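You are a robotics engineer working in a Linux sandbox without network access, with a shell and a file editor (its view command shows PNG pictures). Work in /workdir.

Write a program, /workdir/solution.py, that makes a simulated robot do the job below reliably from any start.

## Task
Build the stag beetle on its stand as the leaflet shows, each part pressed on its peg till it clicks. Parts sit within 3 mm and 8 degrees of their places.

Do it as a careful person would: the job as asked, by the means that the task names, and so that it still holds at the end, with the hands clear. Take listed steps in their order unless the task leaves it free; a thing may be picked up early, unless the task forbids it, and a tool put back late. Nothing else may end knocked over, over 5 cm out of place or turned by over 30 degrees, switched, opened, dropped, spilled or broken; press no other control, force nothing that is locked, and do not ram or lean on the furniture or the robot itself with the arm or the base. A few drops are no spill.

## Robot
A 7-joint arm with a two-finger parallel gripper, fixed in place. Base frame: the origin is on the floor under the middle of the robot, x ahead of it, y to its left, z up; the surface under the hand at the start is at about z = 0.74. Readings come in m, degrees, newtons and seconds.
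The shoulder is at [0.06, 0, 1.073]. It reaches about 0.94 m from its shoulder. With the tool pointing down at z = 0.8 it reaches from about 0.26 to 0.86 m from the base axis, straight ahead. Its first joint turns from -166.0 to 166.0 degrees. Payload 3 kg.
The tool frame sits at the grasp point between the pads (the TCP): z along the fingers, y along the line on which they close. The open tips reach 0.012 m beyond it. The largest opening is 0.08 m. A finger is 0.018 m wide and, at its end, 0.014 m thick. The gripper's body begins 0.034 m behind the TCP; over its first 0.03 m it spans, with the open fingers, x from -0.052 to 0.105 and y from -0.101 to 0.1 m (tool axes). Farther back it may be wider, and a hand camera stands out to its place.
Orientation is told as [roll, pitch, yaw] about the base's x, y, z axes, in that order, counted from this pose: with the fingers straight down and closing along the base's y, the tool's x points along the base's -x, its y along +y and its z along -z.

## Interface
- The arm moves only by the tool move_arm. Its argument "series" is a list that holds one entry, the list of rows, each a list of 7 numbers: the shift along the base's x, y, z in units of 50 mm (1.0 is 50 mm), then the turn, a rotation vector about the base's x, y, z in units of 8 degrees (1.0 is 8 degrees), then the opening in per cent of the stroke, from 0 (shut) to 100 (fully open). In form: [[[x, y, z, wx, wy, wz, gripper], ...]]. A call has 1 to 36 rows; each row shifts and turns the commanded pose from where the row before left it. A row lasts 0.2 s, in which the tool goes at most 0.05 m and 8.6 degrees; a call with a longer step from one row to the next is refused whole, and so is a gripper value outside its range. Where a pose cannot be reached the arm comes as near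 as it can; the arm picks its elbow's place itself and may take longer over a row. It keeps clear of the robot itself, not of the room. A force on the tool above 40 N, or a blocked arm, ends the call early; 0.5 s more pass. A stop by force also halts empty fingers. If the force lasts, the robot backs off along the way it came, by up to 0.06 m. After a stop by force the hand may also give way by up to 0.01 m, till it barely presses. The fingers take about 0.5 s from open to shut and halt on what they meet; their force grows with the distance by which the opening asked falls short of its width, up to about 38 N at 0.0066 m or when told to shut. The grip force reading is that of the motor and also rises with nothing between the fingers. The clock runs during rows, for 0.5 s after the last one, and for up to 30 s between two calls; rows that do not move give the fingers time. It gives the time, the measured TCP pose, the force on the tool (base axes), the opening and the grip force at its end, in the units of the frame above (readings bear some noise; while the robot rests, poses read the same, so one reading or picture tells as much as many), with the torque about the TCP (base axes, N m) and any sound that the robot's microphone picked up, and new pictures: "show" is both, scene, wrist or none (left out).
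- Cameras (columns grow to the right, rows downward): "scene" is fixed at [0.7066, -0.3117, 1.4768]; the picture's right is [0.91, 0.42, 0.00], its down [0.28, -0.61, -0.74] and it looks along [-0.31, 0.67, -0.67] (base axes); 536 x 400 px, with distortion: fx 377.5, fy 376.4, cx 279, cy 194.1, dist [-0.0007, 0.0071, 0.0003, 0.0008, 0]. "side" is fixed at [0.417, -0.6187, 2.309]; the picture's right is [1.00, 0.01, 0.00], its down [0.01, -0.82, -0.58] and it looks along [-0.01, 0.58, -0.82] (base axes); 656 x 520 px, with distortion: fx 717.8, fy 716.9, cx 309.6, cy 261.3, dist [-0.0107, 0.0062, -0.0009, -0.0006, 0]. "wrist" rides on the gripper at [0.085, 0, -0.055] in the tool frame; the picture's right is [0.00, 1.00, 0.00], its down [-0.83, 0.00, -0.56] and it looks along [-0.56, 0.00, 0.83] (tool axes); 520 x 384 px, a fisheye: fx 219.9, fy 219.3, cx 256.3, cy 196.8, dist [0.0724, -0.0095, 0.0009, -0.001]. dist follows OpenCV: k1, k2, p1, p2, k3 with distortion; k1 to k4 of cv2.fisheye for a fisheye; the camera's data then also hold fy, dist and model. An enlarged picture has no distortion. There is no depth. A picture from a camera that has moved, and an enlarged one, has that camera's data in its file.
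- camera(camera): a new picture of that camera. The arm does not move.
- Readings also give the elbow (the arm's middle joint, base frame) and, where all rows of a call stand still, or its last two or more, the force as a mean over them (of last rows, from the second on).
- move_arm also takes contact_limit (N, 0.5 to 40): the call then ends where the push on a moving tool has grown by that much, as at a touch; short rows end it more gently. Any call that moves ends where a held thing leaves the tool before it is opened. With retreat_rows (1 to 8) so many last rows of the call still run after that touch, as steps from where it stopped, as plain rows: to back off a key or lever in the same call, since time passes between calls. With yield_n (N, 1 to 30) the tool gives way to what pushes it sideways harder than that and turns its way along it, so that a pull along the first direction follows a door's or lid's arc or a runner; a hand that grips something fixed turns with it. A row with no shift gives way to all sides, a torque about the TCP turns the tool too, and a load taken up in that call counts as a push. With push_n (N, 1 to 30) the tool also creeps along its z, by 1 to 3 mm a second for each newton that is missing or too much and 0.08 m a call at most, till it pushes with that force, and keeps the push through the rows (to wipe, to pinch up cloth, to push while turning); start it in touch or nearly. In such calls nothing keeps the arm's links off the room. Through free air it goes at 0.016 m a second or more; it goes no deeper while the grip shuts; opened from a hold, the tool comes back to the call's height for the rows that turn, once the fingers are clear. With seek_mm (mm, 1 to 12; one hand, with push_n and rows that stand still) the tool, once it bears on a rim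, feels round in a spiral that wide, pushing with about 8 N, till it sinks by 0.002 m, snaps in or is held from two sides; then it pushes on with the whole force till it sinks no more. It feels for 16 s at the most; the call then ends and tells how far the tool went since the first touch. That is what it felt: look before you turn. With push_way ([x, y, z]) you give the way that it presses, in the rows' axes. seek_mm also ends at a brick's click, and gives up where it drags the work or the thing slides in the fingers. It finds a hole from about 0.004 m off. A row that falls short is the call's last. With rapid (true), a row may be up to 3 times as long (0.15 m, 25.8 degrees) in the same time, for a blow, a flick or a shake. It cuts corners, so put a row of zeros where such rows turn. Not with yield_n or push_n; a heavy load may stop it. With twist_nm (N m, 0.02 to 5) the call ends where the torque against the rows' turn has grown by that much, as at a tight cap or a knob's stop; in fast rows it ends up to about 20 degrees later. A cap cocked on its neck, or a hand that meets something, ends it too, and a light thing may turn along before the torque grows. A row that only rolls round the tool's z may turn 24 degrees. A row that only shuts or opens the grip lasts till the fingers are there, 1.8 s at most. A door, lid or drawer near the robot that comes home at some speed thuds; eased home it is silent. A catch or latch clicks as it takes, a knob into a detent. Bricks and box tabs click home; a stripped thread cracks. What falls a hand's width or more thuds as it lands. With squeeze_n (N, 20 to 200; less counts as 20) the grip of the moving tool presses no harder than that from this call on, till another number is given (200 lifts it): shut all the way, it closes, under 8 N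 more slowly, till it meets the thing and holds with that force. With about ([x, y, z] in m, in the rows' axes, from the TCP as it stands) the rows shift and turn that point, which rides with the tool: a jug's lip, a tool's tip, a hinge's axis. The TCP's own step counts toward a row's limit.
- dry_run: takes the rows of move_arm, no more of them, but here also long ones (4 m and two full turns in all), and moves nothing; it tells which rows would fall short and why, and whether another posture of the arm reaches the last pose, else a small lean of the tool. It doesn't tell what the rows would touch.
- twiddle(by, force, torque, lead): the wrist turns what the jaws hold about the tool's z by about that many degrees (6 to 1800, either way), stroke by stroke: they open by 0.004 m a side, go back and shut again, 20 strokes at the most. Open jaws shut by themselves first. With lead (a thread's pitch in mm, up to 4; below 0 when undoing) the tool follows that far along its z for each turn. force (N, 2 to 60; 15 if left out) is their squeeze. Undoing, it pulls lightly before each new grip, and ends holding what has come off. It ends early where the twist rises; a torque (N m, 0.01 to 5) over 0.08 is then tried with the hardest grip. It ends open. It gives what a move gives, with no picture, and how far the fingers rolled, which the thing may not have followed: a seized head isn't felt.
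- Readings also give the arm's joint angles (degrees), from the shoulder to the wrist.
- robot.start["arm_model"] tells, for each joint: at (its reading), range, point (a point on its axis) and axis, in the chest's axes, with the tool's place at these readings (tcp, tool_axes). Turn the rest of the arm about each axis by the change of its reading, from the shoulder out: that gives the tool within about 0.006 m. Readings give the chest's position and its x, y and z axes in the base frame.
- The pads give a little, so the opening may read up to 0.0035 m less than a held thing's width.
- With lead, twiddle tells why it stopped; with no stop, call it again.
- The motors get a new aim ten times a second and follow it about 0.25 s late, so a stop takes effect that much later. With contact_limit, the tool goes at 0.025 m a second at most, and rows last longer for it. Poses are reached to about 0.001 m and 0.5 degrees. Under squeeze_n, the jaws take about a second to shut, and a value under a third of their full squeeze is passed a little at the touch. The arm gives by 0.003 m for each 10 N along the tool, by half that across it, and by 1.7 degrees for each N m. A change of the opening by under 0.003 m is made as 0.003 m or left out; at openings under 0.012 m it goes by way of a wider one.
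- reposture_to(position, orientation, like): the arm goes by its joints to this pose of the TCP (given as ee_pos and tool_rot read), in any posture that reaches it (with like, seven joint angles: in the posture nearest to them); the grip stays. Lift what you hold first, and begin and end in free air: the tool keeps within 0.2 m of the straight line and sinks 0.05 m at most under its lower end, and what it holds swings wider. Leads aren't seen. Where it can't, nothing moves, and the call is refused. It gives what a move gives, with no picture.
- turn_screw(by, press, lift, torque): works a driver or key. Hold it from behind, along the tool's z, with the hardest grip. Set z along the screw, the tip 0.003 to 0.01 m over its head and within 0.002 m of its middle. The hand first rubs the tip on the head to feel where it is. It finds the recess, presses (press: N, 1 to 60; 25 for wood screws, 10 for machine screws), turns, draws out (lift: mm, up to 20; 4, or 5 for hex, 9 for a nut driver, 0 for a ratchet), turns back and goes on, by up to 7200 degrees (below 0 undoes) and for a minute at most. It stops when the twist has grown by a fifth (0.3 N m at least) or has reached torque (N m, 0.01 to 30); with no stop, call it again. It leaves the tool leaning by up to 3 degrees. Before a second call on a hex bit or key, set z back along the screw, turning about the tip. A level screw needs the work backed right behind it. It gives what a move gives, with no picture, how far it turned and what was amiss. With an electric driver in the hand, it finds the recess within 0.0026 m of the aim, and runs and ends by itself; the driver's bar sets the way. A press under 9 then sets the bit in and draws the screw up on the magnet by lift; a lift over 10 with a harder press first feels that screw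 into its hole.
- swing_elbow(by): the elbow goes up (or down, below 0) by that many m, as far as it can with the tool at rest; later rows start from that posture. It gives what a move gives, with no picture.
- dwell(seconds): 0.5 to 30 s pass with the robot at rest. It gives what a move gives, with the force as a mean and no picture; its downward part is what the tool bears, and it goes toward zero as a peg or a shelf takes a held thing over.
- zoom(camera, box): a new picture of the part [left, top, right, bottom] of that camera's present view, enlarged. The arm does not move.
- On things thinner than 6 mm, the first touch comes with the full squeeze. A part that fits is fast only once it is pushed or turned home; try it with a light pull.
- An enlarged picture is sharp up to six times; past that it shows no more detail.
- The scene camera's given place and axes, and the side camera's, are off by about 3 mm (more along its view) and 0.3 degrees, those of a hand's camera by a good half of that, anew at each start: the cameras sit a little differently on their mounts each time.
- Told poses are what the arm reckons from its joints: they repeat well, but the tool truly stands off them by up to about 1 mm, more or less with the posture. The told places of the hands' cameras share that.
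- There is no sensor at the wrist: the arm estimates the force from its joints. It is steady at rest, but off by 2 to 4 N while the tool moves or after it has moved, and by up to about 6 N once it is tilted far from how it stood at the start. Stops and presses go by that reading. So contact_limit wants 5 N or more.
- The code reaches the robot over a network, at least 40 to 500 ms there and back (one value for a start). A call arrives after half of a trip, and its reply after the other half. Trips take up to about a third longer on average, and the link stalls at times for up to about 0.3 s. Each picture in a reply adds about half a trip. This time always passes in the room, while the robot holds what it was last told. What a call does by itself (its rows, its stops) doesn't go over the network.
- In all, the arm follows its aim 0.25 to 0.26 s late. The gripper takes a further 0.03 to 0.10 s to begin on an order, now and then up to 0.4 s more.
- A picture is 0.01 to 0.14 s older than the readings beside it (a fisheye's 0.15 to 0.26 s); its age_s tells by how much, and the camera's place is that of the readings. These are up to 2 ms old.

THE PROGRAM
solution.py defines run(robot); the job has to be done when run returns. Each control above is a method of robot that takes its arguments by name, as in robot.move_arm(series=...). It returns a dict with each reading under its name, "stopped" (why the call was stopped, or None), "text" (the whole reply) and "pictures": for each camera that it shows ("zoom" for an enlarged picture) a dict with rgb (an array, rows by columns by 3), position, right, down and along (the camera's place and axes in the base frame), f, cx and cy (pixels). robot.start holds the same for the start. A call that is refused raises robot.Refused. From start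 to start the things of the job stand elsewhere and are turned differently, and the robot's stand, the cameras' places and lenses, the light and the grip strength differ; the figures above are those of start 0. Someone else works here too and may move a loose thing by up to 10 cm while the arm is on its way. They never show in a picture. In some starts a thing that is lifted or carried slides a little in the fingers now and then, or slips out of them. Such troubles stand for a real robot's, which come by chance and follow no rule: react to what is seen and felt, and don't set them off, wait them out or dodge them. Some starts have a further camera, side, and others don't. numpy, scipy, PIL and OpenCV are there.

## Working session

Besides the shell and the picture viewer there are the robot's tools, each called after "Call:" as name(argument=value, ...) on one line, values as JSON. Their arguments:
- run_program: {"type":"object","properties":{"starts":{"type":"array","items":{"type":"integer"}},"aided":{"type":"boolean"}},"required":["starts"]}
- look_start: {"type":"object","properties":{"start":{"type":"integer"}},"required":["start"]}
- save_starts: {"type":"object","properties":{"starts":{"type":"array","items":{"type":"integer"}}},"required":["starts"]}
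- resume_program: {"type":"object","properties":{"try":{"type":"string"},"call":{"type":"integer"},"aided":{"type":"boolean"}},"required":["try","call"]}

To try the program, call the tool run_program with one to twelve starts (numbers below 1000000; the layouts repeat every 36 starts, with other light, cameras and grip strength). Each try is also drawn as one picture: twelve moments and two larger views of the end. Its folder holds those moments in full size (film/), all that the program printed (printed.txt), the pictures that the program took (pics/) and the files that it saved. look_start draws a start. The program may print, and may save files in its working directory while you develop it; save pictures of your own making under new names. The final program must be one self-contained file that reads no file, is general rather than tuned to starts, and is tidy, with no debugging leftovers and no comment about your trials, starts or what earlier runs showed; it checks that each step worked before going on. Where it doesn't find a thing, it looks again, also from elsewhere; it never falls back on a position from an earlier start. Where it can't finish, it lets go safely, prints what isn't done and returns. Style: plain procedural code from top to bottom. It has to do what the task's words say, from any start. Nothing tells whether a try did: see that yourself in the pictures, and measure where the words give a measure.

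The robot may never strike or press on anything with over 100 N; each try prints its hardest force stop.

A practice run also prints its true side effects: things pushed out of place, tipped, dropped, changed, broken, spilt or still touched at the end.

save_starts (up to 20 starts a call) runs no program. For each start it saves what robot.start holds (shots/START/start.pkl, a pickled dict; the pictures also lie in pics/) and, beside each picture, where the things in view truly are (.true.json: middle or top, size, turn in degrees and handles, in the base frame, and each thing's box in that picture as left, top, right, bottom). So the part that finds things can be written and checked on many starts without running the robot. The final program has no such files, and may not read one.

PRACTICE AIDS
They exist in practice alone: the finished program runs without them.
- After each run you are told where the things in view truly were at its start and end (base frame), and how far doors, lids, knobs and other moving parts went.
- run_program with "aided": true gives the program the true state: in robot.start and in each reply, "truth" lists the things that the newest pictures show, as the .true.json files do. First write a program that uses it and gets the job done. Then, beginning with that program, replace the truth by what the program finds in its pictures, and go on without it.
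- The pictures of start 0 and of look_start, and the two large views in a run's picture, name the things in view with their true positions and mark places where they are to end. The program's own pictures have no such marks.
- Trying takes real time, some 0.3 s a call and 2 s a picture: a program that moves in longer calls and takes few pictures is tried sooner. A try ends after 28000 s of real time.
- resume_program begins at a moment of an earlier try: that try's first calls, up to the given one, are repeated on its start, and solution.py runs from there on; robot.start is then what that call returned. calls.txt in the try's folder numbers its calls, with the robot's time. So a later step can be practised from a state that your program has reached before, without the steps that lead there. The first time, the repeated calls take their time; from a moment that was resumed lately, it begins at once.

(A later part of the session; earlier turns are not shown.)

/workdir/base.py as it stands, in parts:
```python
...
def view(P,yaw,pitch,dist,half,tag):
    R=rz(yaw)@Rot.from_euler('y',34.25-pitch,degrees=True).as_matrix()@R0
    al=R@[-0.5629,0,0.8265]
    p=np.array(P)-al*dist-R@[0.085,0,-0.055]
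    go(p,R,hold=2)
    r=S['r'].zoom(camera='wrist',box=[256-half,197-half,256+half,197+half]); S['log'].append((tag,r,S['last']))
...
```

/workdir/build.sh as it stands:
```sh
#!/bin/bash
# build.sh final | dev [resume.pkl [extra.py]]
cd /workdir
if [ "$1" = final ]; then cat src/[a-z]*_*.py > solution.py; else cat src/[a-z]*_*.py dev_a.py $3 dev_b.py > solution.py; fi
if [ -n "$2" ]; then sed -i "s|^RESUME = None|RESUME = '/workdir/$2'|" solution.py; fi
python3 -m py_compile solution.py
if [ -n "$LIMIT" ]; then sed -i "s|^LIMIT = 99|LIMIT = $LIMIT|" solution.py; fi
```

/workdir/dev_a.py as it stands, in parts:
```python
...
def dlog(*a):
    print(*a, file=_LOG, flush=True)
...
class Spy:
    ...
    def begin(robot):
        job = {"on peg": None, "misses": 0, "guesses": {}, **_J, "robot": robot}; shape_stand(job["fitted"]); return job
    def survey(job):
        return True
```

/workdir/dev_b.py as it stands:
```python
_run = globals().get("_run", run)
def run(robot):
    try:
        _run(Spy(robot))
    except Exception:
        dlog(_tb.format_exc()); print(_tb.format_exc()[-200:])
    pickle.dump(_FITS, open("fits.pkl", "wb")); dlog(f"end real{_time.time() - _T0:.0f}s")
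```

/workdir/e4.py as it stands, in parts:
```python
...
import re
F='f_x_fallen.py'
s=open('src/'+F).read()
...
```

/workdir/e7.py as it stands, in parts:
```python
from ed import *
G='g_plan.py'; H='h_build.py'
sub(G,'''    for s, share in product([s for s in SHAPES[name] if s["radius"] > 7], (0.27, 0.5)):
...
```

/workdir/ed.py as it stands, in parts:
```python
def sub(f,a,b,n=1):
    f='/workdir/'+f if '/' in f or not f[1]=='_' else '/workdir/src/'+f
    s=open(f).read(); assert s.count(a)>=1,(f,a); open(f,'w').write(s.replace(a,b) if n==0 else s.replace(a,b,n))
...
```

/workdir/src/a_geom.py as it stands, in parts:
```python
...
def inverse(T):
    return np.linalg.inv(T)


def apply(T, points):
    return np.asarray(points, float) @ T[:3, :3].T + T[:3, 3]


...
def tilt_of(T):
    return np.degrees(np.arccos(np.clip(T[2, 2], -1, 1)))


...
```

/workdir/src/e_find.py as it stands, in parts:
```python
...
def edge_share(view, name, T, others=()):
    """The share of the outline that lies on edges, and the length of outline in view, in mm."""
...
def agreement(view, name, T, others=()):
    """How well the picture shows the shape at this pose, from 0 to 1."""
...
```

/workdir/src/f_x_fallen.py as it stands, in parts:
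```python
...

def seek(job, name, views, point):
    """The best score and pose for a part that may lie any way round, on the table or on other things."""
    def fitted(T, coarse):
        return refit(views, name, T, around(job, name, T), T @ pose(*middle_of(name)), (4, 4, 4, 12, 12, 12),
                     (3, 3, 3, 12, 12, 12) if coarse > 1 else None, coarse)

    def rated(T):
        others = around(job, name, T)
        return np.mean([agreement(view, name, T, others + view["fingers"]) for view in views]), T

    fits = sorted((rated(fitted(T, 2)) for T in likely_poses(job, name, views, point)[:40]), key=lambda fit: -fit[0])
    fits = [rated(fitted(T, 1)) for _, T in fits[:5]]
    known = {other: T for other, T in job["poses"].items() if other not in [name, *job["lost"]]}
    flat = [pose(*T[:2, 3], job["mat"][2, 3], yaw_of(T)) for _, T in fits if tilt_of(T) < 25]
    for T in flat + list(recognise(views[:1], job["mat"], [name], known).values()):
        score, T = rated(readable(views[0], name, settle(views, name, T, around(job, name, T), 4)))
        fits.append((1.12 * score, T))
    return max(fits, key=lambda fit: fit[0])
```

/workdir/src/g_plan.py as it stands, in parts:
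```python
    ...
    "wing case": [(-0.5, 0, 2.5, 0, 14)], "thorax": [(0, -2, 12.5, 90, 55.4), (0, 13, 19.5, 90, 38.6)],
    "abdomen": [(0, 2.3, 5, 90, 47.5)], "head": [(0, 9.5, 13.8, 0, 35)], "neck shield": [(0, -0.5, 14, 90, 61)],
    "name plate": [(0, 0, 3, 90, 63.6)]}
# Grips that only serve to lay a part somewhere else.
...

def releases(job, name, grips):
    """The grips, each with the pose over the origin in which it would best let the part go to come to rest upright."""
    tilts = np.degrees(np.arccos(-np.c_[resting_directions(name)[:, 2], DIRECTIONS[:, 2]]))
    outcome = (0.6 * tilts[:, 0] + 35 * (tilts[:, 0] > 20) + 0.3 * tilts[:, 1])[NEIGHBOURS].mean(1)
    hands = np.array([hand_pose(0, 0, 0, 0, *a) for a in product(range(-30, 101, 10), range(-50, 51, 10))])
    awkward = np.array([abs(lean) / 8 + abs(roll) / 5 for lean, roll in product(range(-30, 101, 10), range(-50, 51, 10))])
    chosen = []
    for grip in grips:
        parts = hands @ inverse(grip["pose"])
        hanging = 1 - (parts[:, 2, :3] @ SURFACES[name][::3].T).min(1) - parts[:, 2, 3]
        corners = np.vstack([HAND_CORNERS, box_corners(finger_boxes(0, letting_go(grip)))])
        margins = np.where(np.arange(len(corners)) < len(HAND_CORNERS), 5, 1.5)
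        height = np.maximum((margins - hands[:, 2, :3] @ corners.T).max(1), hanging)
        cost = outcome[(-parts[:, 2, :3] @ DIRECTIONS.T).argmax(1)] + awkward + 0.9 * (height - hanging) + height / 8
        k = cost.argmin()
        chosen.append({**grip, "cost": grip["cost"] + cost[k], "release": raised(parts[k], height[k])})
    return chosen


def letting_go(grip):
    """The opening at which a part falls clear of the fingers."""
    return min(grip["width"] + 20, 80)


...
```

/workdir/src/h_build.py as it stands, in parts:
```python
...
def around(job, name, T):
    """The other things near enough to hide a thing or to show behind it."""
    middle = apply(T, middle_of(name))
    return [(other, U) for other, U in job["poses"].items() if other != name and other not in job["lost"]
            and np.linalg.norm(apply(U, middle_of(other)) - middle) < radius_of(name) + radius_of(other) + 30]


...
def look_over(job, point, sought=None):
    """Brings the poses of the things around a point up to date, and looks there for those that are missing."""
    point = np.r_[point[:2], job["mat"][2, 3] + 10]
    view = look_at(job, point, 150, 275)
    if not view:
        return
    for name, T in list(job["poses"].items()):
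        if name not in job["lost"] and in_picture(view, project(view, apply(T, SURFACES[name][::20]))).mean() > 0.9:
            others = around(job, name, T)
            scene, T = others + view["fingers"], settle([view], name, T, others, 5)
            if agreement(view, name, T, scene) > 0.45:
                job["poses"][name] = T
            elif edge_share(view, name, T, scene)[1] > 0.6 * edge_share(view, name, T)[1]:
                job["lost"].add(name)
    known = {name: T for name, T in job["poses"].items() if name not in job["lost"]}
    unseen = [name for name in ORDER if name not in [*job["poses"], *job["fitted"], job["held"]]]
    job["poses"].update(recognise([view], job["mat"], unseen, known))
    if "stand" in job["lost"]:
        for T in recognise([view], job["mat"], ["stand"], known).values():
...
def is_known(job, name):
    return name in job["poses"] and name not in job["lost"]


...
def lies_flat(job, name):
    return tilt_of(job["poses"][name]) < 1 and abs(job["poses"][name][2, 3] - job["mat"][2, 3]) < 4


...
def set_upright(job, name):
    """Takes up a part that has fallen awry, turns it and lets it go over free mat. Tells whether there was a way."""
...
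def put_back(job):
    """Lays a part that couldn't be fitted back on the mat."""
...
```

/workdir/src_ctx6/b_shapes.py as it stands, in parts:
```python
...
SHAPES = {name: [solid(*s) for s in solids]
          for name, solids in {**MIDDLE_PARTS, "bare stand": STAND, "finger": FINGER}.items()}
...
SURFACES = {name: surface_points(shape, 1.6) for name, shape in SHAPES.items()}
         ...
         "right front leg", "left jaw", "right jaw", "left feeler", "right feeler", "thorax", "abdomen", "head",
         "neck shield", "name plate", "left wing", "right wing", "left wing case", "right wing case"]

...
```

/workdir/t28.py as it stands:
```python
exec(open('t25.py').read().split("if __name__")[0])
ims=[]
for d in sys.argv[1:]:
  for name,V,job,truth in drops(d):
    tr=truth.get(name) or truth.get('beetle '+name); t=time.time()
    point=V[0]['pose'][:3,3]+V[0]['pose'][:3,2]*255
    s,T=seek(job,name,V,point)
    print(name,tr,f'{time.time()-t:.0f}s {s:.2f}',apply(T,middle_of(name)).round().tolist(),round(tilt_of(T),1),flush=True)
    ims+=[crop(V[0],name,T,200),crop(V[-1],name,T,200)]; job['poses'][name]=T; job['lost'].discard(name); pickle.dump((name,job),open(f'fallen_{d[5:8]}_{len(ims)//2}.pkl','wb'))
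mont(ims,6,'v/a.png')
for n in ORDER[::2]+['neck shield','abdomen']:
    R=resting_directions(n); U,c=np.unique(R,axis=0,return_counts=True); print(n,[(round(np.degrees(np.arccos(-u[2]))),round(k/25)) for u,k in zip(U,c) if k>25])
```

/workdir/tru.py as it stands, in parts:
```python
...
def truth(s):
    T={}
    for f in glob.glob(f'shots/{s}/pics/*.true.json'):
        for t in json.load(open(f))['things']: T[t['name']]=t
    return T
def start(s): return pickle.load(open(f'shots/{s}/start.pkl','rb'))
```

```bash
cd /workdir && python3 tr.py runs/036_start67 -a | cut -c1-1500; python3 tr.py runs/036_start67 290 345 | cut -c1-190 | head -70
```

```text
 TRAVEL FAILED TRAVEL FAILED seek left hind leg 0.32 at[829.0,57.0,788.0] tilt47 truth(561,176,782,-90,0) seek left feeler 0.30 at[842.0,180.0,770.0] tilt61 truth(641,161,915,-89,11) look thud0 #299: the held thing left the tool; th@travel TRAVEL FAILED seek left hind leg 0.47 at[580.0,163.0,745.0] tilt0 truth(561,176,782,-90,0) seek left feeler 0.43 at[693.0,152.0,776.0] tilt42 truth(693,152,776,-85,44) look seek right hind leg 0.42 at[622.0,170.0,745.0] tilt0 truth(561,74,782,-90,0) look TRAVEL FAILED seek right hind leg 0.30 at[658.0,170.0,745.0] tilt0 truth(561,74,782,-90,0) look seek right hind leg 0.19 at[513.0,445.0,779.0] tilt99 truth(561,74,782,-90,0) seek head 0.51 at[493.0,463.0,751.0] tilt0 truth(493,464,752,96,0) look seek left middle leg 0.14 at[434.0,263.0,772.0] tilt69 truth(609,190,782,-90,0) look seek left middle leg 0.34 at[559.0,171.0,746.0] tilt174 truth(609,190,782,
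left feeler #622: lost['left jaw', 'right middle leg'] NO WAY TO SET UPRIGHT left middle leg NO WAY TO SET UPRIGHT left front leg NO WAY TO SET UPRIGHT right front leg NO WAY TO SET UPRIGHT right jaw NO WAY TO SET UPRIGHT left feeler
end real1600s
#291  travel<look_at r6 t609 p[748.6,141.1,933.2] F[0,-2,-0] w13.0 q[6,41,-6,80,46,75,74]
  TRAVEL FAILED
#293  travel<look_over r5 t612 p[744.7,65.9,934] F[-0,-2,-1] w13.0 q[1,41,-8,80,45,79,70] [left feeler (757,79,916,-89,11)]
#295  travel<look_over r7 t614 p[629,147.2,932.8] F[-0,-3,-0] w13.0 q[9,22,-5,112,48,64,67] [left feeler (641,161,915,-89,11)]
  TRAVEL FAILED
  seek left hind leg 0.32 at[829,57,788] tilt47 truth(561,176,782,-90,0)
  seek left feeler 0.30 at[842,180,770] tilt61 truth(641,161,915,-89,11)
  look_over lost ['left feeler']
#297  travel<look_at r5 t644 p[568.8,156.5,937.3] F[1,-2,-0] w12.8 q[17,7,-4,132,41,40,72] [left feeler (585,165,920,-93,14)]
#299  travel<look_over r6 t646 p[688.5,151.7,936.8] F[-0,-2,0] w0.0 q[16,24,-8,107,39,49,75] HEARD thud STOP stopped in row 5: the held thing left the tool; the commanded pose is  [left feel
  TRAVEL FAILED
#300  travel<look_over r7 t648 p[565.3,81.7,937.2] F[1,-2,0] w0.0 q[14,5,-10,134,40,44,66]
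#302  travel<look_over r7 t651 p[448.4,162.1,937.1] F[0,-0,-0] w0.0 q[21,-10,-2,154,45,34,73]
#304  travel<look_over r7 t654 p[572.5,216.9,936.6] F[1,-2,0] w0.0 q[21,9,-2,129,42,37,78]
  seek left hind leg 0.47 at[580,163,745] tilt0 truth(561,176,782,-90,0)
  seek left feeler 0.43 at[693,152,776] tilt42 truth(693,152,776,-85,44)
  look_over lost []
#306  travel<look_at r5 t686 p[568.7,155.9,937.8] F[0,-1,-1] w0.0 q[17,7,-4,133,41,40,72]
#308  travel<look_over r6 t688 p[688.9,151.1,937.8] F[0,-1,-1] w0.0 q[14,24,-6,107,38,49,75]
#310  travel<look_over r7 t691 p[564.7,81,937.6] F[1,-2,-2] w0.0 q[11,5,-7,134,39,44,66]
#312  travel<look_over r7 t694 p[448.6,161.2,937.8] F[1,-2,0] w0.0 q[18,-10,0,154,45,34,72]
  seek right hind leg 0.42 at[622,170,745] tilt0 truth(561,74,782,-90,0)
  look_over lost []
#314  travel<look_at r12 t717 p[728.8,157.3,937] F[2,-1,-0] w0.0 q[14,31,-6,97,37,53,77]
  TRAVEL FAILED
#316  travel<look_over r5 t720 p[725.5,82.5,937] F[-0,-1,0] w0.0 q[8,29,-8,98,37,56,71]
#318  travel<look_over r7 t722 p[608.4,162.9,936.6] F[-0,-2,0] w0.0 q[16,13,-4,124,40,43,74]
#320  travel<look_over r7 t725 p[731.7,217.4,937] F[0,-0,-1] w0.0 q[16,33,-4,93,36,51,83]
  seek right hind leg 0.30 at[658,170,745] tilt0 truth(561,74,782,-90,0)
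  look_over lost []
#322  travel<look_at r9 t749 p[569.7,325.9,937.4] F[1,-1,0] w0.0 q[28,15,1,122,40,34,89]
#324  travel<look_over r6 t751 p[689.9,320.9,937.1] F[1,-0,-0] w0.0 q[24,31,-1,97,35,44,91]
#326  travel<look_over r7 t754 p[565.8,251,937.7] F[-1,-3,-0] w0.0 q[22,10,0,129,41,36,82]
#328  travel<look_over r7 t757 p[450,331.4,937.1] F[-0,-1,-1] w0.0 q[31,2,8,142,47,25,90]
  seek right hind leg 0.19 at[513,445,779] tilt99 truth(561,74,782,-90,0)
  seek head 0.51 at[493,463,751] tilt0 truth(493,464,752,96,0)
  look_over lost []
#330  travel<look_at r6 t789 p[569.2,326.1,936.8] F[1,-0,1] w0.0 q[26,15,3,122,40,33,90]
#332  travel<look_over r7 t792 p[689.2,320.4,936.8] F[-0,-1,1] w0.0 q[24,31,-1,97,36,45,91]
#334  travel<look_over r7 t794 p[566,251.7,936.6] F[0,-1,-0] w0.0 q[23,10,0,128,42,36,81]
#336  travel<look_over r7 t797 p[449.3,331.9,937.4] F[2,-1,0] w0.0 q[31,2,7,142,48,26,89]
  seek left middle leg 0.14 at[434,263,772] tilt69 truth(609,190,782,-90,0)
  look_over lost []
#338  travel<look_at r10 t818 p[569.1,156.3,937.2] F[1,-2,1] w0.0 q[16,7,-4,132,41,40,72]
#340  travel<look_over r7 t821 p[689.1,151.3,937.1] F[-0,-2,1] w0.0 q[14,24,-5,107,37,49,76]
#342  travel<look_over r7 t823 p[565.2,81.4,936.9] F[0,-0,-0] w0.0 q[11,5,-7,134,39,44,66]
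#344  travel<look_over r7 t826 p[450,161.5,938] F[0,-2,-1] w0.0 q[18,-10,0,154,45,34,73]
  seek left middle leg 0.34 at[559,171,746] tilt174 truth(609,190,782,-90,0)
  look_over lost []
```

```bash
cd /workdir && cat > e8.py <<'EOF'
from ed import *
F='f_x_fallen.py'; H='h_build.py'
sub(F,'def seek(','''def could_lie(job, name, T):
    """Whether a part at this pose would rest on something, without being sunk in it."""
    body = apply(T, SURFACES[name][::4])
    sunk, gaps = body[:, 2] < job["mat"][2, 3] - 4, [body[:, 2].min() - job["mat"][2, 3]]
    for other, U in around(job, name, T):
        local = apply(inverse(U), body)
        outside = np.min([(local @ s["planes"][:, :3].T + s["planes"][:, 3]).max(1) for s in SHAPES[other]], axis=0)
        sunk |= outside < -2
        gaps.append(outside.min())
    return sunk.mean() < 0.06 and min(gaps) < 7


def seek(''')
sub(F,'''        others = around(job, name, T)
        return np.mean([agreement(view, name, T, others + view["fingers"]) for view in views]), T
''','''        scenes = [(view, name, T, around(job, name, T) + view["fingers"]) for view in views]
        in_sight = sum(edge_share(*s)[1] for s in scenes) / (sum(edge_share(*s[:3])[1] for s in scenes) + 1)
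        return np.mean([agreement(*s) for s in scenes]) * min(in_sight / 0.7, 1) * could_lie(job, name, T), T
''')
sub('dev_a.py','''    def survey(job):
        return True''','''    def survey(job):
        return True
    _find = find
    def find(job, name):
        return name in job["fitted"] or _find(job, name)''') if False else None
s=open('dev_a.py').read(); s=s.replace('''    def survey(job):
        return True''','''    def survey(job):
        return True
    _find = find
    def find(job, name):
        return name in job["fitted"] or _find(job, name)'''); open('dev_a.py','w').write(s)
EOF
python3 e8.py; cat > x_flip.py <<'EOF'


import inspect
_src = open("/workdir/src/g_plan.py").read()
_src = _src[_src.index("def releases"):_src.index("def letting_go")].replace("def releases", "def _spoil").replace("    outcome = (0.6", "    tilts = 180 - tilts\n    outcome = (0.6")
exec(_src)
_releases = releases
NAMES = ["left feeler", "head", "left wing case", "neck shield", "name plate", "thorax", "abdomen", "left jaw", "left wing", "left front leg"]


def _run(robot):
    global releases
    job = begin(robot); _J["job"] = job
    for name in [n for n in NAMES if n in job["poses"]]:
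        dlog("==", name, "real0s lost[] call%d" % robot.n)
        releases = _spoil
        for k in range(3):
            if not find(job, name) or tilt_of(job["poses"][name]) > 140 or not set_upright(job, name):
                break
            put_back(job)
        releases = _releases
        dlog("  RIGHTING")
        for k in range(7):
            if not find(job, name) or lies_flat(job, name) or not set_upright(job, name):
                break
            put_back(job)
        dlog("  RESULT", name, k, is_known(job, name) and lies_flat(job, name), robot.truth.get(name) or robot.truth.get("beetle " + name))
        if job["held"] or not is_known(job, name):
            break
EOF
python3 t28.py runs/034_start67 | head -5; ls runs/033_start49/job*.pkl | sed 's/.*job//; s/.pkl//' | sort -n | tr '\n' ' '; grep "^==" runs/033_start49/trace.txt | awk '{print $2,$3,$4,$NF}' | sed -n 8,18p
```

```text
left feeler (644, 316, 748, -33, 90) 13s 0.69 [645.0, 315.0, 746.0] 87.1
neck shield (704, 74, 788, -112, 29) 29s 0.58 [705.0, 74.0, 787.0] 28.8
thorax (577, -236, 762, 172, 15) 29s 0.57 [577.0, -237.0, 761.0] 15.4
left wing (507, -253, 750, -43, 11) 27s 0.46 [508.0, -254.0, 749.0] 10.7
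head (470, -244, 755, 50, 12) 26s 0.44 [470.0, -245.0, 751.0] 0.0
30 47 55 73 82 88 106 114 132 141 149 167 176 184 196 208 225 234 246 263 272 289 297 305 322 331 350 359 381 382 404 405 417 436 437 459 460 481 482 501 509 527 535 556 557 565 586 right middle leg call114
right middle leg call132
left front leg call141
left front leg call149
left front leg call167
right front leg call176
right front leg call184
right front leg call196
right front leg call208
right front leg call225
left jaw real743s call234Exception ignored on flushing sys.stdout:
BrokenPipeError: [Errno 32] Broken pipe
```

```bash
cd /workdir && sed -i 's/    job = begin(robot); _J\["job"\] = job$/    job = begin(robot); _J["job"] = job; survey(job)/' x_flip.py && ./build.sh dev "" x_flip.py && grep -n "^RESUME\|survey(job)$" solution.py
```

```text
2150:RESUME = None
2172:    job = begin(robot); _J["job"] = job; survey(job)
```

Call:
run_program(starts=[3,5], aided=true)

```text
start 3: the program ran to its end; ended at 1296 s after 323 calls; force stops 0; side effects: beetle shield is still touched; picture: runs/037_start3/film.png
truly, at the start (base frame, m): beetle stand middle [0.33, 0.394, 0.762], turned -45.0 degrees; beetle abdomen middle [0.606, 0.102, 0.751], turned 141.0 degrees; beetle thorax middle [0.134, 0.815, 0.759], turned 28.0 degrees; neck shield middle [0.729, 0.207, 0.754], turned -65.0 degrees; beetle head middle [0.048, 0.659, 0.752], turned 167.0 degrees; name plate middle [0.576, -0.001, 0.747], turned 119.0 degrees; left front leg middle [0.28, 0.509, 0.746], turned -37.0 degrees; left middle leg middle [0.103, 0.486, 0.746], turned -47.0 degrees; left hind leg middle [0.192, 0.422, 0.746], turned 136.0 degrees; left jaw middle [0.271, 0.615, 0.746], turned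 -38.0 degrees; left feeler middle [0.167, 0.53, 0.746], turned -63.0 degrees; left wing middle [0.38, 0.584, 0.745], turned -46.0 degrees; left wing case middle [0.219, 0.739, 0.748], turned -152.0 degrees; right front leg middle [0.479, 0.344, 0.746], turned -54.0 degrees; right middle leg middle [0.47, 0.185, 0.746], turned -33.0 degrees; right hind leg middle [0.401, 0.223, 0.746], turned -9.0 degrees
truly, at the end (base frame, m): beetle stand middle [0.33, 0.394, 0.762], turned -45.0 degrees; beetle abdomen middle [0.606, 0.102, 0.751], turned 141.0 degrees; beetle thorax middle [0.134, 0.815, 0.759], turned 28.0 degrees; neck shield middle [0.631, 0.058, 0.926], turned -165.0 degrees; beetle head middle [0.046, 0.659, 0.752], turned -176.0 degrees; name plate middle [0.576, -0.001, 0.747], turned 119.0 degrees; left front leg middle [0.28, 0.509, 0.746], turned -37.0 degrees; left middle leg middle [0.103, 0.486, 0.746], turned -47.0 degrees; left hind leg middle [0.192, 0.422, 0.746], turned 136.0 degrees; left jaw middle [0.271, 0.615, 0.746], turned -38.0 degrees; left feeler middle [0.242, 0.526, 0.746], turned -35.0 degrees; left wing middle [0.38, 0.584, 0.745], turned -46.0 degrees; left wing case middle [0.222, 0.743, 0.748], turned -165.0 degrees; right front leg middle [0.479, 0.344, 0.746], turned -54.0 degrees; right middle leg middle [0.47, 0.185, 0.746], turned -33.0 degrees; right hind leg middle [0.401, 0.223, 0.746], turned -9.0 degrees

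start 5: the program ran to its end; ended at 557 s after 230 calls; force stops 0; side effects: beetle feeler left on the floor; picture: runs/037_start5/film.png
truly, at the start (base frame, m): beetle stand middle [0.437, 0.414, 0.762], turned -43.0 degrees; beetle abdomen middle [0.629, 0.033, 0.751], turned 55.0 degrees; beetle thorax middle [0.12, 0.624, 0.759], turned 25.0 degrees; neck shield middle [0.748, 0.131, 0.754], turned -81.0 degrees; beetle head middle [0.267, 0.719, 0.752], turned -44.0 degrees; name plate middle [0.653, 0.119, 0.747], turned -74.0 degrees; left front leg middle [0.34, 0.521, 0.746], turned -37.0 degrees; left middle leg middle [0.187, 0.526, 0.746], turned -57.0 degrees; left hind leg middle [0.242, 0.447, 0.746], turned -73.0 degrees; left jaw middle [0.294, 0.586, 0.746], turned -48.0 degrees; left feeler middle [0.237, 0.634, 0.746], turned -21.0 degrees; left wing middle [0.382, 0.632, 0.745], turned -51.0 degrees; left wing case middle [0.364, 0.756, 0.748], turned 138.0 degrees; right front leg middle [0.574, 0.324, 0.746], turned -42.0 degrees; right middle leg middle [0.55, 0.163, 0.746], turned -41.0 degrees; right hind leg middle [0.481, 0.219, 0.746], turned -5.0 degrees
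truly, at the end (base frame, m): beetle stand middle [0.437, 0.414, 0.762], turned -43.0 degrees; beetle abdomen middle [0.629, 0.033, 0.751], turned 55.0 degrees; beetle thorax middle [0.12, 0.624, 0.759], turned 25.0 degrees; neck shield middle [0.748, 0.131, 0.754], turned -81.0 degrees; beetle head middle [0.267, 0.719, 0.752], turned -44.0 degrees; name plate middle [0.653, 0.119, 0.747], turned -74.0 degrees; left front leg middle [0.34, 0.521, 0.746], turned -37.0 degrees; left middle leg middle [0.187, 0.526, 0.746], turned -57.0 degrees; left hind leg middle [0.242, 0.447, 0.746], turned -73.0 degrees; left jaw middle [0.294, 0.586, 0.746], turned -48.0 degrees; left feeler middle [0.253, 0.353, 0.015], turned 131.0 degrees; left wing middle [0.382, 0.632, 0.745], turned -51.0 degrees; left wing case middle [0.364, 0.756, 0.748], turned 138.0 degrees; right front leg middle [0.574, 0.324, 0.746], turned -42.0 degrees; right middle leg middle [0.55, 0.163, 0.746], turned -41.0 degrees; right hind leg middle [0.481, 0.219, 0.746], turned -5.0 degrees
```

```bash
cd /workdir; python3 tr.py runs/037_start3 -a | sed 's/\.0//g; s/left //g' | cut -c1-1300;  python3 tr.py runs/037_start5 -a | sed 's/\.0//g; s/left //g' | cut -c1-700; python3 tr.py runs/037_start5 30 50 | cut -c1-200
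```

```text
survey True [] table 739.48 corr [-0.7, -0.1, -0.4] [-05, 06, -0.19]
feeler #30: take(h278 l-16) seek feeler 0.92 at[241,526,745] tilt0 truth(242,525,746,-38,0) look HOLD FAILED take(h278 l-16) tumble w10 from(-16,0) to(90,-20) tilt105 #51:OUTOFREACH TRAVEL FAILED take(h158 l-16) tumble w5 from(-16,0) to(90,20) tilt105 #65:OUTOFREACH TRAVEL FAILED RIGHTING RESULT feeler 0 True (242, 526, 746, -36, 0)
head #71: take(h0 l-23) tumble w35 from(-23,0) to(70,0) tilt93 #79:OUTOFREACH TRAVEL FAILED take(h0 l-16) tumble w35 from(-16,0) to(70,-10) tilt86 #93:OUTOFREACH TRAVEL FAILED take(h20 l-16) #108:OUTOFREACH TRAVEL FAILED #113:OUTOFREACH TRAVEL FAILED seek head 0.75 at[45,659,751] tilt0 truth(46,659,752,-176,0) look HOLD FAILED RIGHTING RESULT head 0 True (46, 659, 752, -176, 0)
wing case #117: take(h352 l0) tumble w40 from(0,0) to(90,10) tilt90 TRAVEL FAILED take(h180 l-8) tumble w14 from(-8,0) to(100,0) tilt108 TRAVEL FAILED take(h152 l-8) tumble w43 from(-8,0) to(70,0) tilt78 TRAVEL FAILED RIGHTING RESULT wing case 0 True (222, 743, 748, -165, 0)
neck shield #156: take(h0 l-23) tumble w60 from(-23,0) to(50,0) tilt73 #166:contact@lay_down TRAVEL FAILED seek neck shield 0.68 at[669,225,753] tilt108 truth(670,224,756,70,107) look take(h0 l138) tumble w61 from(30,0) to(-30,0) tilt168 TRAVEL FAILED TRAVEL FAILED seek neck shield 0.73 at[678,217,755] tilt173 truth(678,215,753,92,172) look RIGHTING take(h0 l152) TRAVEL FAILED TRAVEL FAILED seek neck shield 0.90 at[678,217,753] tilt165 truth(678,215,753,92,172) look HOLD FAILED take(h0 l157) tumble w24 from(-23,16) to(90,0) tilt67 #215:OUTOFREACH TRAVEL FAILED tumble w24 from(-23,16) to(-23,16) tilt164 #217:OUTOFREACH TRAVEL FAILED tumble w24 from(-23,16) to(-23,16) tilt164 #218:OUTOFREACH TRAVEL FAILED seek neck shield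 0.20 at[232,542,760] tilt95 truth(333,647,928,176,132) seek front leg 0.71 at[279,510,746] tilt0 truth(280,509,746,-37,0) seek fee
end real1623s
survey True [] table 739.65 corr [1.1, -1.2, -0.8] [-06, 0.18, -05]
feeler #30: take(h278 l-16) tumble w10 from(-16,0) to(90,-20) tilt105 seek feeler 0.76 at[498,238,760] tilt99 truth(498,238,761,9,100) look take(h0 l130) tumble w10 from(29,-25) to(-30,0) tilt160 TRAVEL FAILED TRAVEL FAILED seek feeler 0.80 at[210,603,744] tilt171 truth(209,602,744,-1,171) look RIGHTING take(h0 l151) tumble w14 from(-23,-5) to(80,-20) tilt72 #79:OUTOFREACH TRAVEL FAILED tumble w14 from(-23,-5) to(-23,-5) tilt172 #86:OUTOFREACH TRAVEL FAILED seek feeler 0.80 at[210,603,744] tilt173 truth(209,603,744,0,172) look take(h0 l151) tumble w5 from(-21,-3) to(80,0) tilt71 TRAVEL FAILED tumble w5 from(-21,-3) to(-21,-3) tilt172 seek feeler 0.74 at[209,604,744] tilt173 truth(208,603,744
end real645s
survey True [] table 739.65 corr [1.1, -1.2, -0.8] [-0.06, 0.18, -0.05]
== left feeler real0s lost[] call30
  take_hold: left feeler (-26.8, 29, 278.0) lean-16 cost91 at[-305, 16, 6]
#31  travel<close_in r36 t82 p[239.9,644.3,814.6] F[-2,0,3] w19.0 q[55,51,25,80,-22,67,-156]
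#32  travel<close_in r6 t83 p[228.2,655.3,811.2] F[-2,-0,3] w19.0 q[55,55,28,76,-24,70,-169]
#34  close_in<take_hold r4 c8 t86 p[230.1,652.4,770.1] F[-1,-1,3] w19.0
#36  take_hold<pick_up r6 c8 t88 p[229.6,652.4,754.4] F[-0,-1,1] w19.0
#37  take_hold<pick_up r1 t89 p[229.6,652.4,754.5] F[-0,-1,1] w9.2
#38  pick_up<set_upright r2 t90 p[229.9,652.5,766.9] F[-1,0,2] w9.2 [left feeler (237,634,758,-21,0)]
  tumble w10 from(-16,0) to(90,-20) tilt105
#39  travel<lay_down r36 t100 p[432,354.8,841.8] F[-4,-1,0] w9.2 q[-35,50,68,138,65,12,-51] [left feeler (444,374,844,79,61)]
#40  travel<lay_down r18 t104 p[518.9,227.1,824.1] F[-6,-1,-3] w9.2 q[-40,54,43,123,62,62,42] [left feeler (524,241,808,9,105)]
#41  lay_down<set_upright r1 c6 t105 p[519.1,227,812.1] F[-5,-2,-2] w9.2 [left feeler (524,241,795,9,105)]
#42  lay_down<set_upright r4 c6 t107 p[519.8,227.6,807.2] F[-4,-3,-1] w9.1 [left feeler (525,242,791,9,105)]
#43  rise<lay_down r1 t108 p[519.8,227.6,807.2] F[-4,-3,-1] w30.1 [left feeler (498,238,761,9,100)]
#44  rise<lay_down r2 t109 p[536.2,228.5,854.8] F[-4,-2,-1] w30.1
#45  travel<look_at r11 t112 p[511.8,191.5,938.8] F[-2,-1,-1] w30.1 q[-31,-1,52,144,48,29,82]
#47  travel<look_over r7 t114 p[628.4,163.4,938.1] F[-1,-2,-1] w30.1 q[-29,18,43,125,21,31,97]
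#49  travel<look_over r7 t116 p[494.3,117.6,938.7] F[-3,-2,-0] w30.1 q[-37,-9,49,149,54,37,70]
```

```bash
cd /workdir && grep -h "OUTOFREACH" runs/037_start[35]/trace.txt | sed 's/\.0//g; s/ F\[[^]]*\]//' | cut -c1-130; python3 tr.py runs/037_start5 98 135 | grep -v "look_over r\|seek" | cut -c1-170 | head -40; python3 - <<'EOF'
import pickle,glob
f=sorted(glob.glob('/workdir/shots/*/start.pkl'))[0]; m=pickle.load(open(f,'rb'))['arm_model']; print(m if len(str(m))<1800 else str(m)[:1800])
EOF
```

```text
#51  travel<lay_down r20 t142 p[200,556.4,783] w9.2 q[-52,-46,135,122,25,23,-150] OUTOFREACH [left feeler (203,539,770,-57,35)]
#65  travel<lay_down r31 t172 p[204.1,539.5,847.8] w4.6 q[-54,-34,141,125,111,1,-174] OUTOFREACH [left feeler (212,551,846,-9,39)]
#79  travel<lay_down r17 t200 p[56.4,650.7,776.1] w34.3 q[-51,-53,136,101,64,46,-120] OUTOFREACH [beetle head (57,651,768,168,14)]
#93  travel<lay_down r16 t225 p[57.8,648.1,788.1] w33.5 q[-54,-49,142,101,33,41,-91] OUTOFREACH [beetle head (64,647,774,164,22)]
#108  travel<look_at r8 t252 p[25,656.8,866.3] w56.4 q[-55,-39,145,101,25,47,-109] OUTOFREACH
#113  travel<look_over r7 t260 p[-80.1,629.4,945.3] w56.4 q[-58,-27,162,101,-12,55,-73] OUTOFREACH
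#215  travel<lay_down r32 t579 p[156.6,595.7,787.9] w25.1 q[-53,-45,140,123,10,8,-120] OUTOFREACH [neck shield (170,603,778,-151,1
#217  travel<lay_down r36 t586 p[300.1,490.4,795.7] w25.1 q[-103,-28,164,136,-28,-6,-84] OUTOFREACH [neck shield (312,494,783,167,
#218  travel<lay_down r36 t590 p[302.4,488.4,795.4] w25.1 q[-104,-28,163,136,-36,-5,-77] OUTOFREACH [neck shield (314,492,782,167,
#264  travel<look_over r29 t908 p[308,176.5,867.8] w25.1 q[54,-16,-26,172,-93,20,-58] OUTOFREACH [neck shield (323,175,857,176,132
#293  travel<look_over r29 t1096 p[607.7,286.9,880.9] w25.1 q[57,45,-36,87,-163,-32,27] OUTOFREACH [neck shield (622,285,871,175,1
#302  travel<look_at r36 t1179 p[669.5,169.6,896.4] w25.1 q[38,42,-29,85,-163,-32,12] OUTOFREACH [neck shield (684,168,886,176,133
#303  travel<look_at r22 t1183 p[657.8,169.9,795.9] w25.1 q[31,53,-20,79,-164,-32,13] OUTOFREACH [neck shield (671,168,783,175,140
#304  travel<look_at r22 t1185 p[666.3,179.7,789.4] w25.1 q[38,57,-29,76,-161,-33,26] OUTOFREACH [neck shield (680,176,778,166,136
#307  travel<look_over r26 t1198 p[702.8,34.4,911.7] w25.1 q[0,39,-2,83,-164,-33,-27] OUTOFREACH [neck shield (717,38,901,-165,132
#312  travel<look_over r29 t1219 p[729.5,166.2,838.3] w25.1 q[18,54,-10,67,-163,-33,-12] OUTOFREACH [neck shield (744,169,828,-165
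#316  travel<look_over r36 t1269 p[587.3,-65.9,803.2] w25.1 q[-98,98,75,134,-116,62,118] OUTOFREACH [neck shield (593,-56,789,-68,
#79  travel<lay_down r21 t201 p[261.6,511.8,793.7] w13.2 q[-49,-50,126,124,28,29,-102] OUTOFREACH [left feeler (256,497,774,-14,12
#86  travel<look_at r9 t213 p[160.8,602.6,932] w34.2 q[-47,-29,129,116,-2,41,-92] OUTOFREACH
#123  travel<lay_down r20 t297 p[255.3,518.2,793.7] w13.2 q[-48,-51,126,123,27,31,-99] OUTOFREACH [left feeler (249,504,775,-17,12
#130  travel<look_at r9 t309 p[158.9,604.3,932.6] w34.2 q[-48,-30,130,114,-2,43,-91] OUTOFREACH
#167  travel<lay_down r18 t393 p[219.4,601.7,800] w13.3 q[-51,-52,136,119,50,5,-128] OUTOFREACH [left feeler (218,593,777,-20,122)
#174  travel<look_at r9 t404 p[163.6,605.2,920.2] w34.2 q[-48,-32,129,114,7,42,-98] OUTOFREACH
#99  take_hold<pick_up r6 c8 t244 p[205.1,610.6,757.3] F[-1,-1,4] w13.2
#100  take_hold<pick_up r1 t245 p[205,610.6,757.4] F[-2,-1,4] w4.6 [left feeler (208,603,744,-3,171)]
#101  pick_up<set_upright r2 t246 p[204.5,610.5,769.9] F[-1,-1,1] w4.6 [left feeler (208,602,757,-3,171)]
  tumble w5 from(-21,-3) to(80,0) tilt71
  TRAVEL FAILED
#102  rise<put_back r1 t252 p[205.2,608.7,793.8] F[-2,-1,2] w4.5 [left feeler (208,600,781,-2,171)]
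  tumble w5 from(-21,-3) to(-21,-3) tilt172
#103  travel<lay_down r7 t254 p[204.6,610.9,774.9] F[-1,-1,3] w4.5 q[-75,-53,141,94,56,66,-161] [left feeler (208,603,761,-2,171)]
#104  lay_down<put_back r1 c6 t255 p[204.8,609.7,763.1] F[-1,-2,3] w4.5 [left feeler (208,602,750,-2,171)]
#105  lay_down<put_back r4 c6 t256 p[205.1,611,757.7] F[-2,-1,3] w4.5 [left feeler (208,603,744,-2,171)]
#106  rise<lay_down r1 t257 p[205.1,611,757.7] F[-2,-1,3] w24.5
#107  rise<lay_down r2 t258 p[205.3,608.2,807.2] F[-1,-1,3] w24.5
#108  travel<look_at r9 t261 p[161.3,584.4,938.7] F[-2,1,1] w24.5 q[-39,-25,122,126,-5,28,-109]
  look_over lost []
  take_hold: left feeler (0, 1, 0.0) lean153 cost69 at[-304, -26, 5]
#116  travel<close_in r11 t287 p[224.6,613.9,812.6] F[-3,-2,2] w24.5 q[-76,-46,141,100,60,61,-147]
#118  close_in<take_hold r4 c8 t290 p[225,614.9,772.5] F[-4,-3,3] w24.5
#120  take_hold<pick_up r6 c8 t292 p[224.2,617.3,757.2] F[-3,-1,4] w24.5
#121  take_hold<pick_up r1 t293 p[224.2,617.4,757.2] F[-3,-1,4] w13.2
#122  pick_up<set_upright r2 t294 p[224,617,769.2] F[-2,0,2] w13.2 [left feeler (208,603,756,-2,172)]
  tumble w14 from(-22,-5) to(80,-20) tilt74
#123  travel<lay_down r20 t297 p[255.3,518.2,793.7] F[-1,0,0] w13.2 q[-48,-51,126,123,27,31,-99] OUTOFREACH [left feeler (249,504,775,-17,125)]
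  TRAVEL FAILED
#124  rise<put_back r1 t298 p[255,518.3,818.8] F[-1,-1,1] w13.2 [left feeler (248,504,800,-17,125)]
  tumble w14 from(-22,-5) to(-22,-5) tilt172
#125  travel<lay_down r13 t302 p[224.2,617.7,775.1] F[-2,-2,2] w13.2 q[-80,-49,147,99,61,56,-148] [left feeler (208,604,762,-2,171)]
#126  lay_down<put_back r1 c6 t303 p[224.6,617.1,763.1] F[-1,-1,3] w13.2 [left feeler (209,603,750,-2,171)]
#127  lay_down<put_back r4 c6 t304 p[223.7,617.4,758] F[-1,-2,3] w13.2 [left feeler (208,603,745,-2,171)]
#128  rise<lay_down r1 t305 p[223.7,617.5,758] F[-2,-2,3] w34.2
#129  rise<lay_down r2 t306 p[223.8,612.6,807.4] F[-2,-1,3] w34.2
#130  travel<look_at r9 t309 p[158.9,604.3,932.6] F[-3,-2,-0] w34.2 q[-48,-30,130,114,-2,43,-91] OUTOFREACH
  TRAVEL FAILED
#131  travel<look_at r3 t310 p[144.8,604.4,946.6] F[-2,0,0] w34.2 q[-49,-26,132,114,1,45,-94]
{'at': [70.73, -10.7, 13.67, 128.29, 2.85, 62.14, 82.86], 'range': [[-164.0, 164.0], [-99.0, 99.0], [-164.0, 164.0], [6.0, 174.0], [-164.0, 164.0], [-33.0, 179.0], [-209.0, 119.0]], 'point': [[0.06, 0.0, 0.0], [0.06, 0.0, 0.0], [0.0406, -0.0554, 0.3105], [0.0482, 0.0254, 0.3254], [0.0912, 0.401, 0.2188], [0.0912, 0.401, 0.2188], [0.1022, 0.4883, 0.1118]], 'axis': [[0.0, 0.0, 1.0], [-0.944, 0.33, 0.0], [-0.0613, -0.1753, 0.9826], [-0.9939, 0.1014, -0.0439], [0.1101, 0.8773, -0.4672], [-0.9922, 0.1246, 0.0], [0.0, 0.0001, -1.0]], 'slides': [False, False, False, False, False, False, False], 'tcp': [0.1022, 0.4883, 0.0118], 'tool_axes': [[-1.0, 0.0003, 0.0], [0.0003, 1.0, 0.0001], [0.0, 0.0001, -1.0]]}
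```

```bash
cd /workdir && wc -l src/*.py && cat build.sh
```

```text
    65 src/a_geom.py
   181 src/b_shapes.py
   223 src/c_see.py
   272 src/d_arm.py
   195 src/e_find.py
   178 src/f_survey.py
   146 src/f_x_fallen.py
   278 src/g_plan.py
   526 src/h_build.py
  2064 total
#!/bin/bash
# build.sh final | dev [resume.pkl [extra.py]]
cd /workdir
if [ "$1" = final ]; then cat src/[a-z]*_*.py > solution.py; else cat src/[a-z]*_*.py dev_a.py $3 dev_b.py > solution.py; fi
if [ -n "$2" ]; then sed -i "s|^RESUME = None|RESUME = '/workdir/$2'|" solution.py; fi
python3 -m py_compile solution.py
if [ -n "$LIMIT" ]; then sed -i "s|^LIMIT = 99|LIMIT = $LIMIT|" solution.py; fi
```

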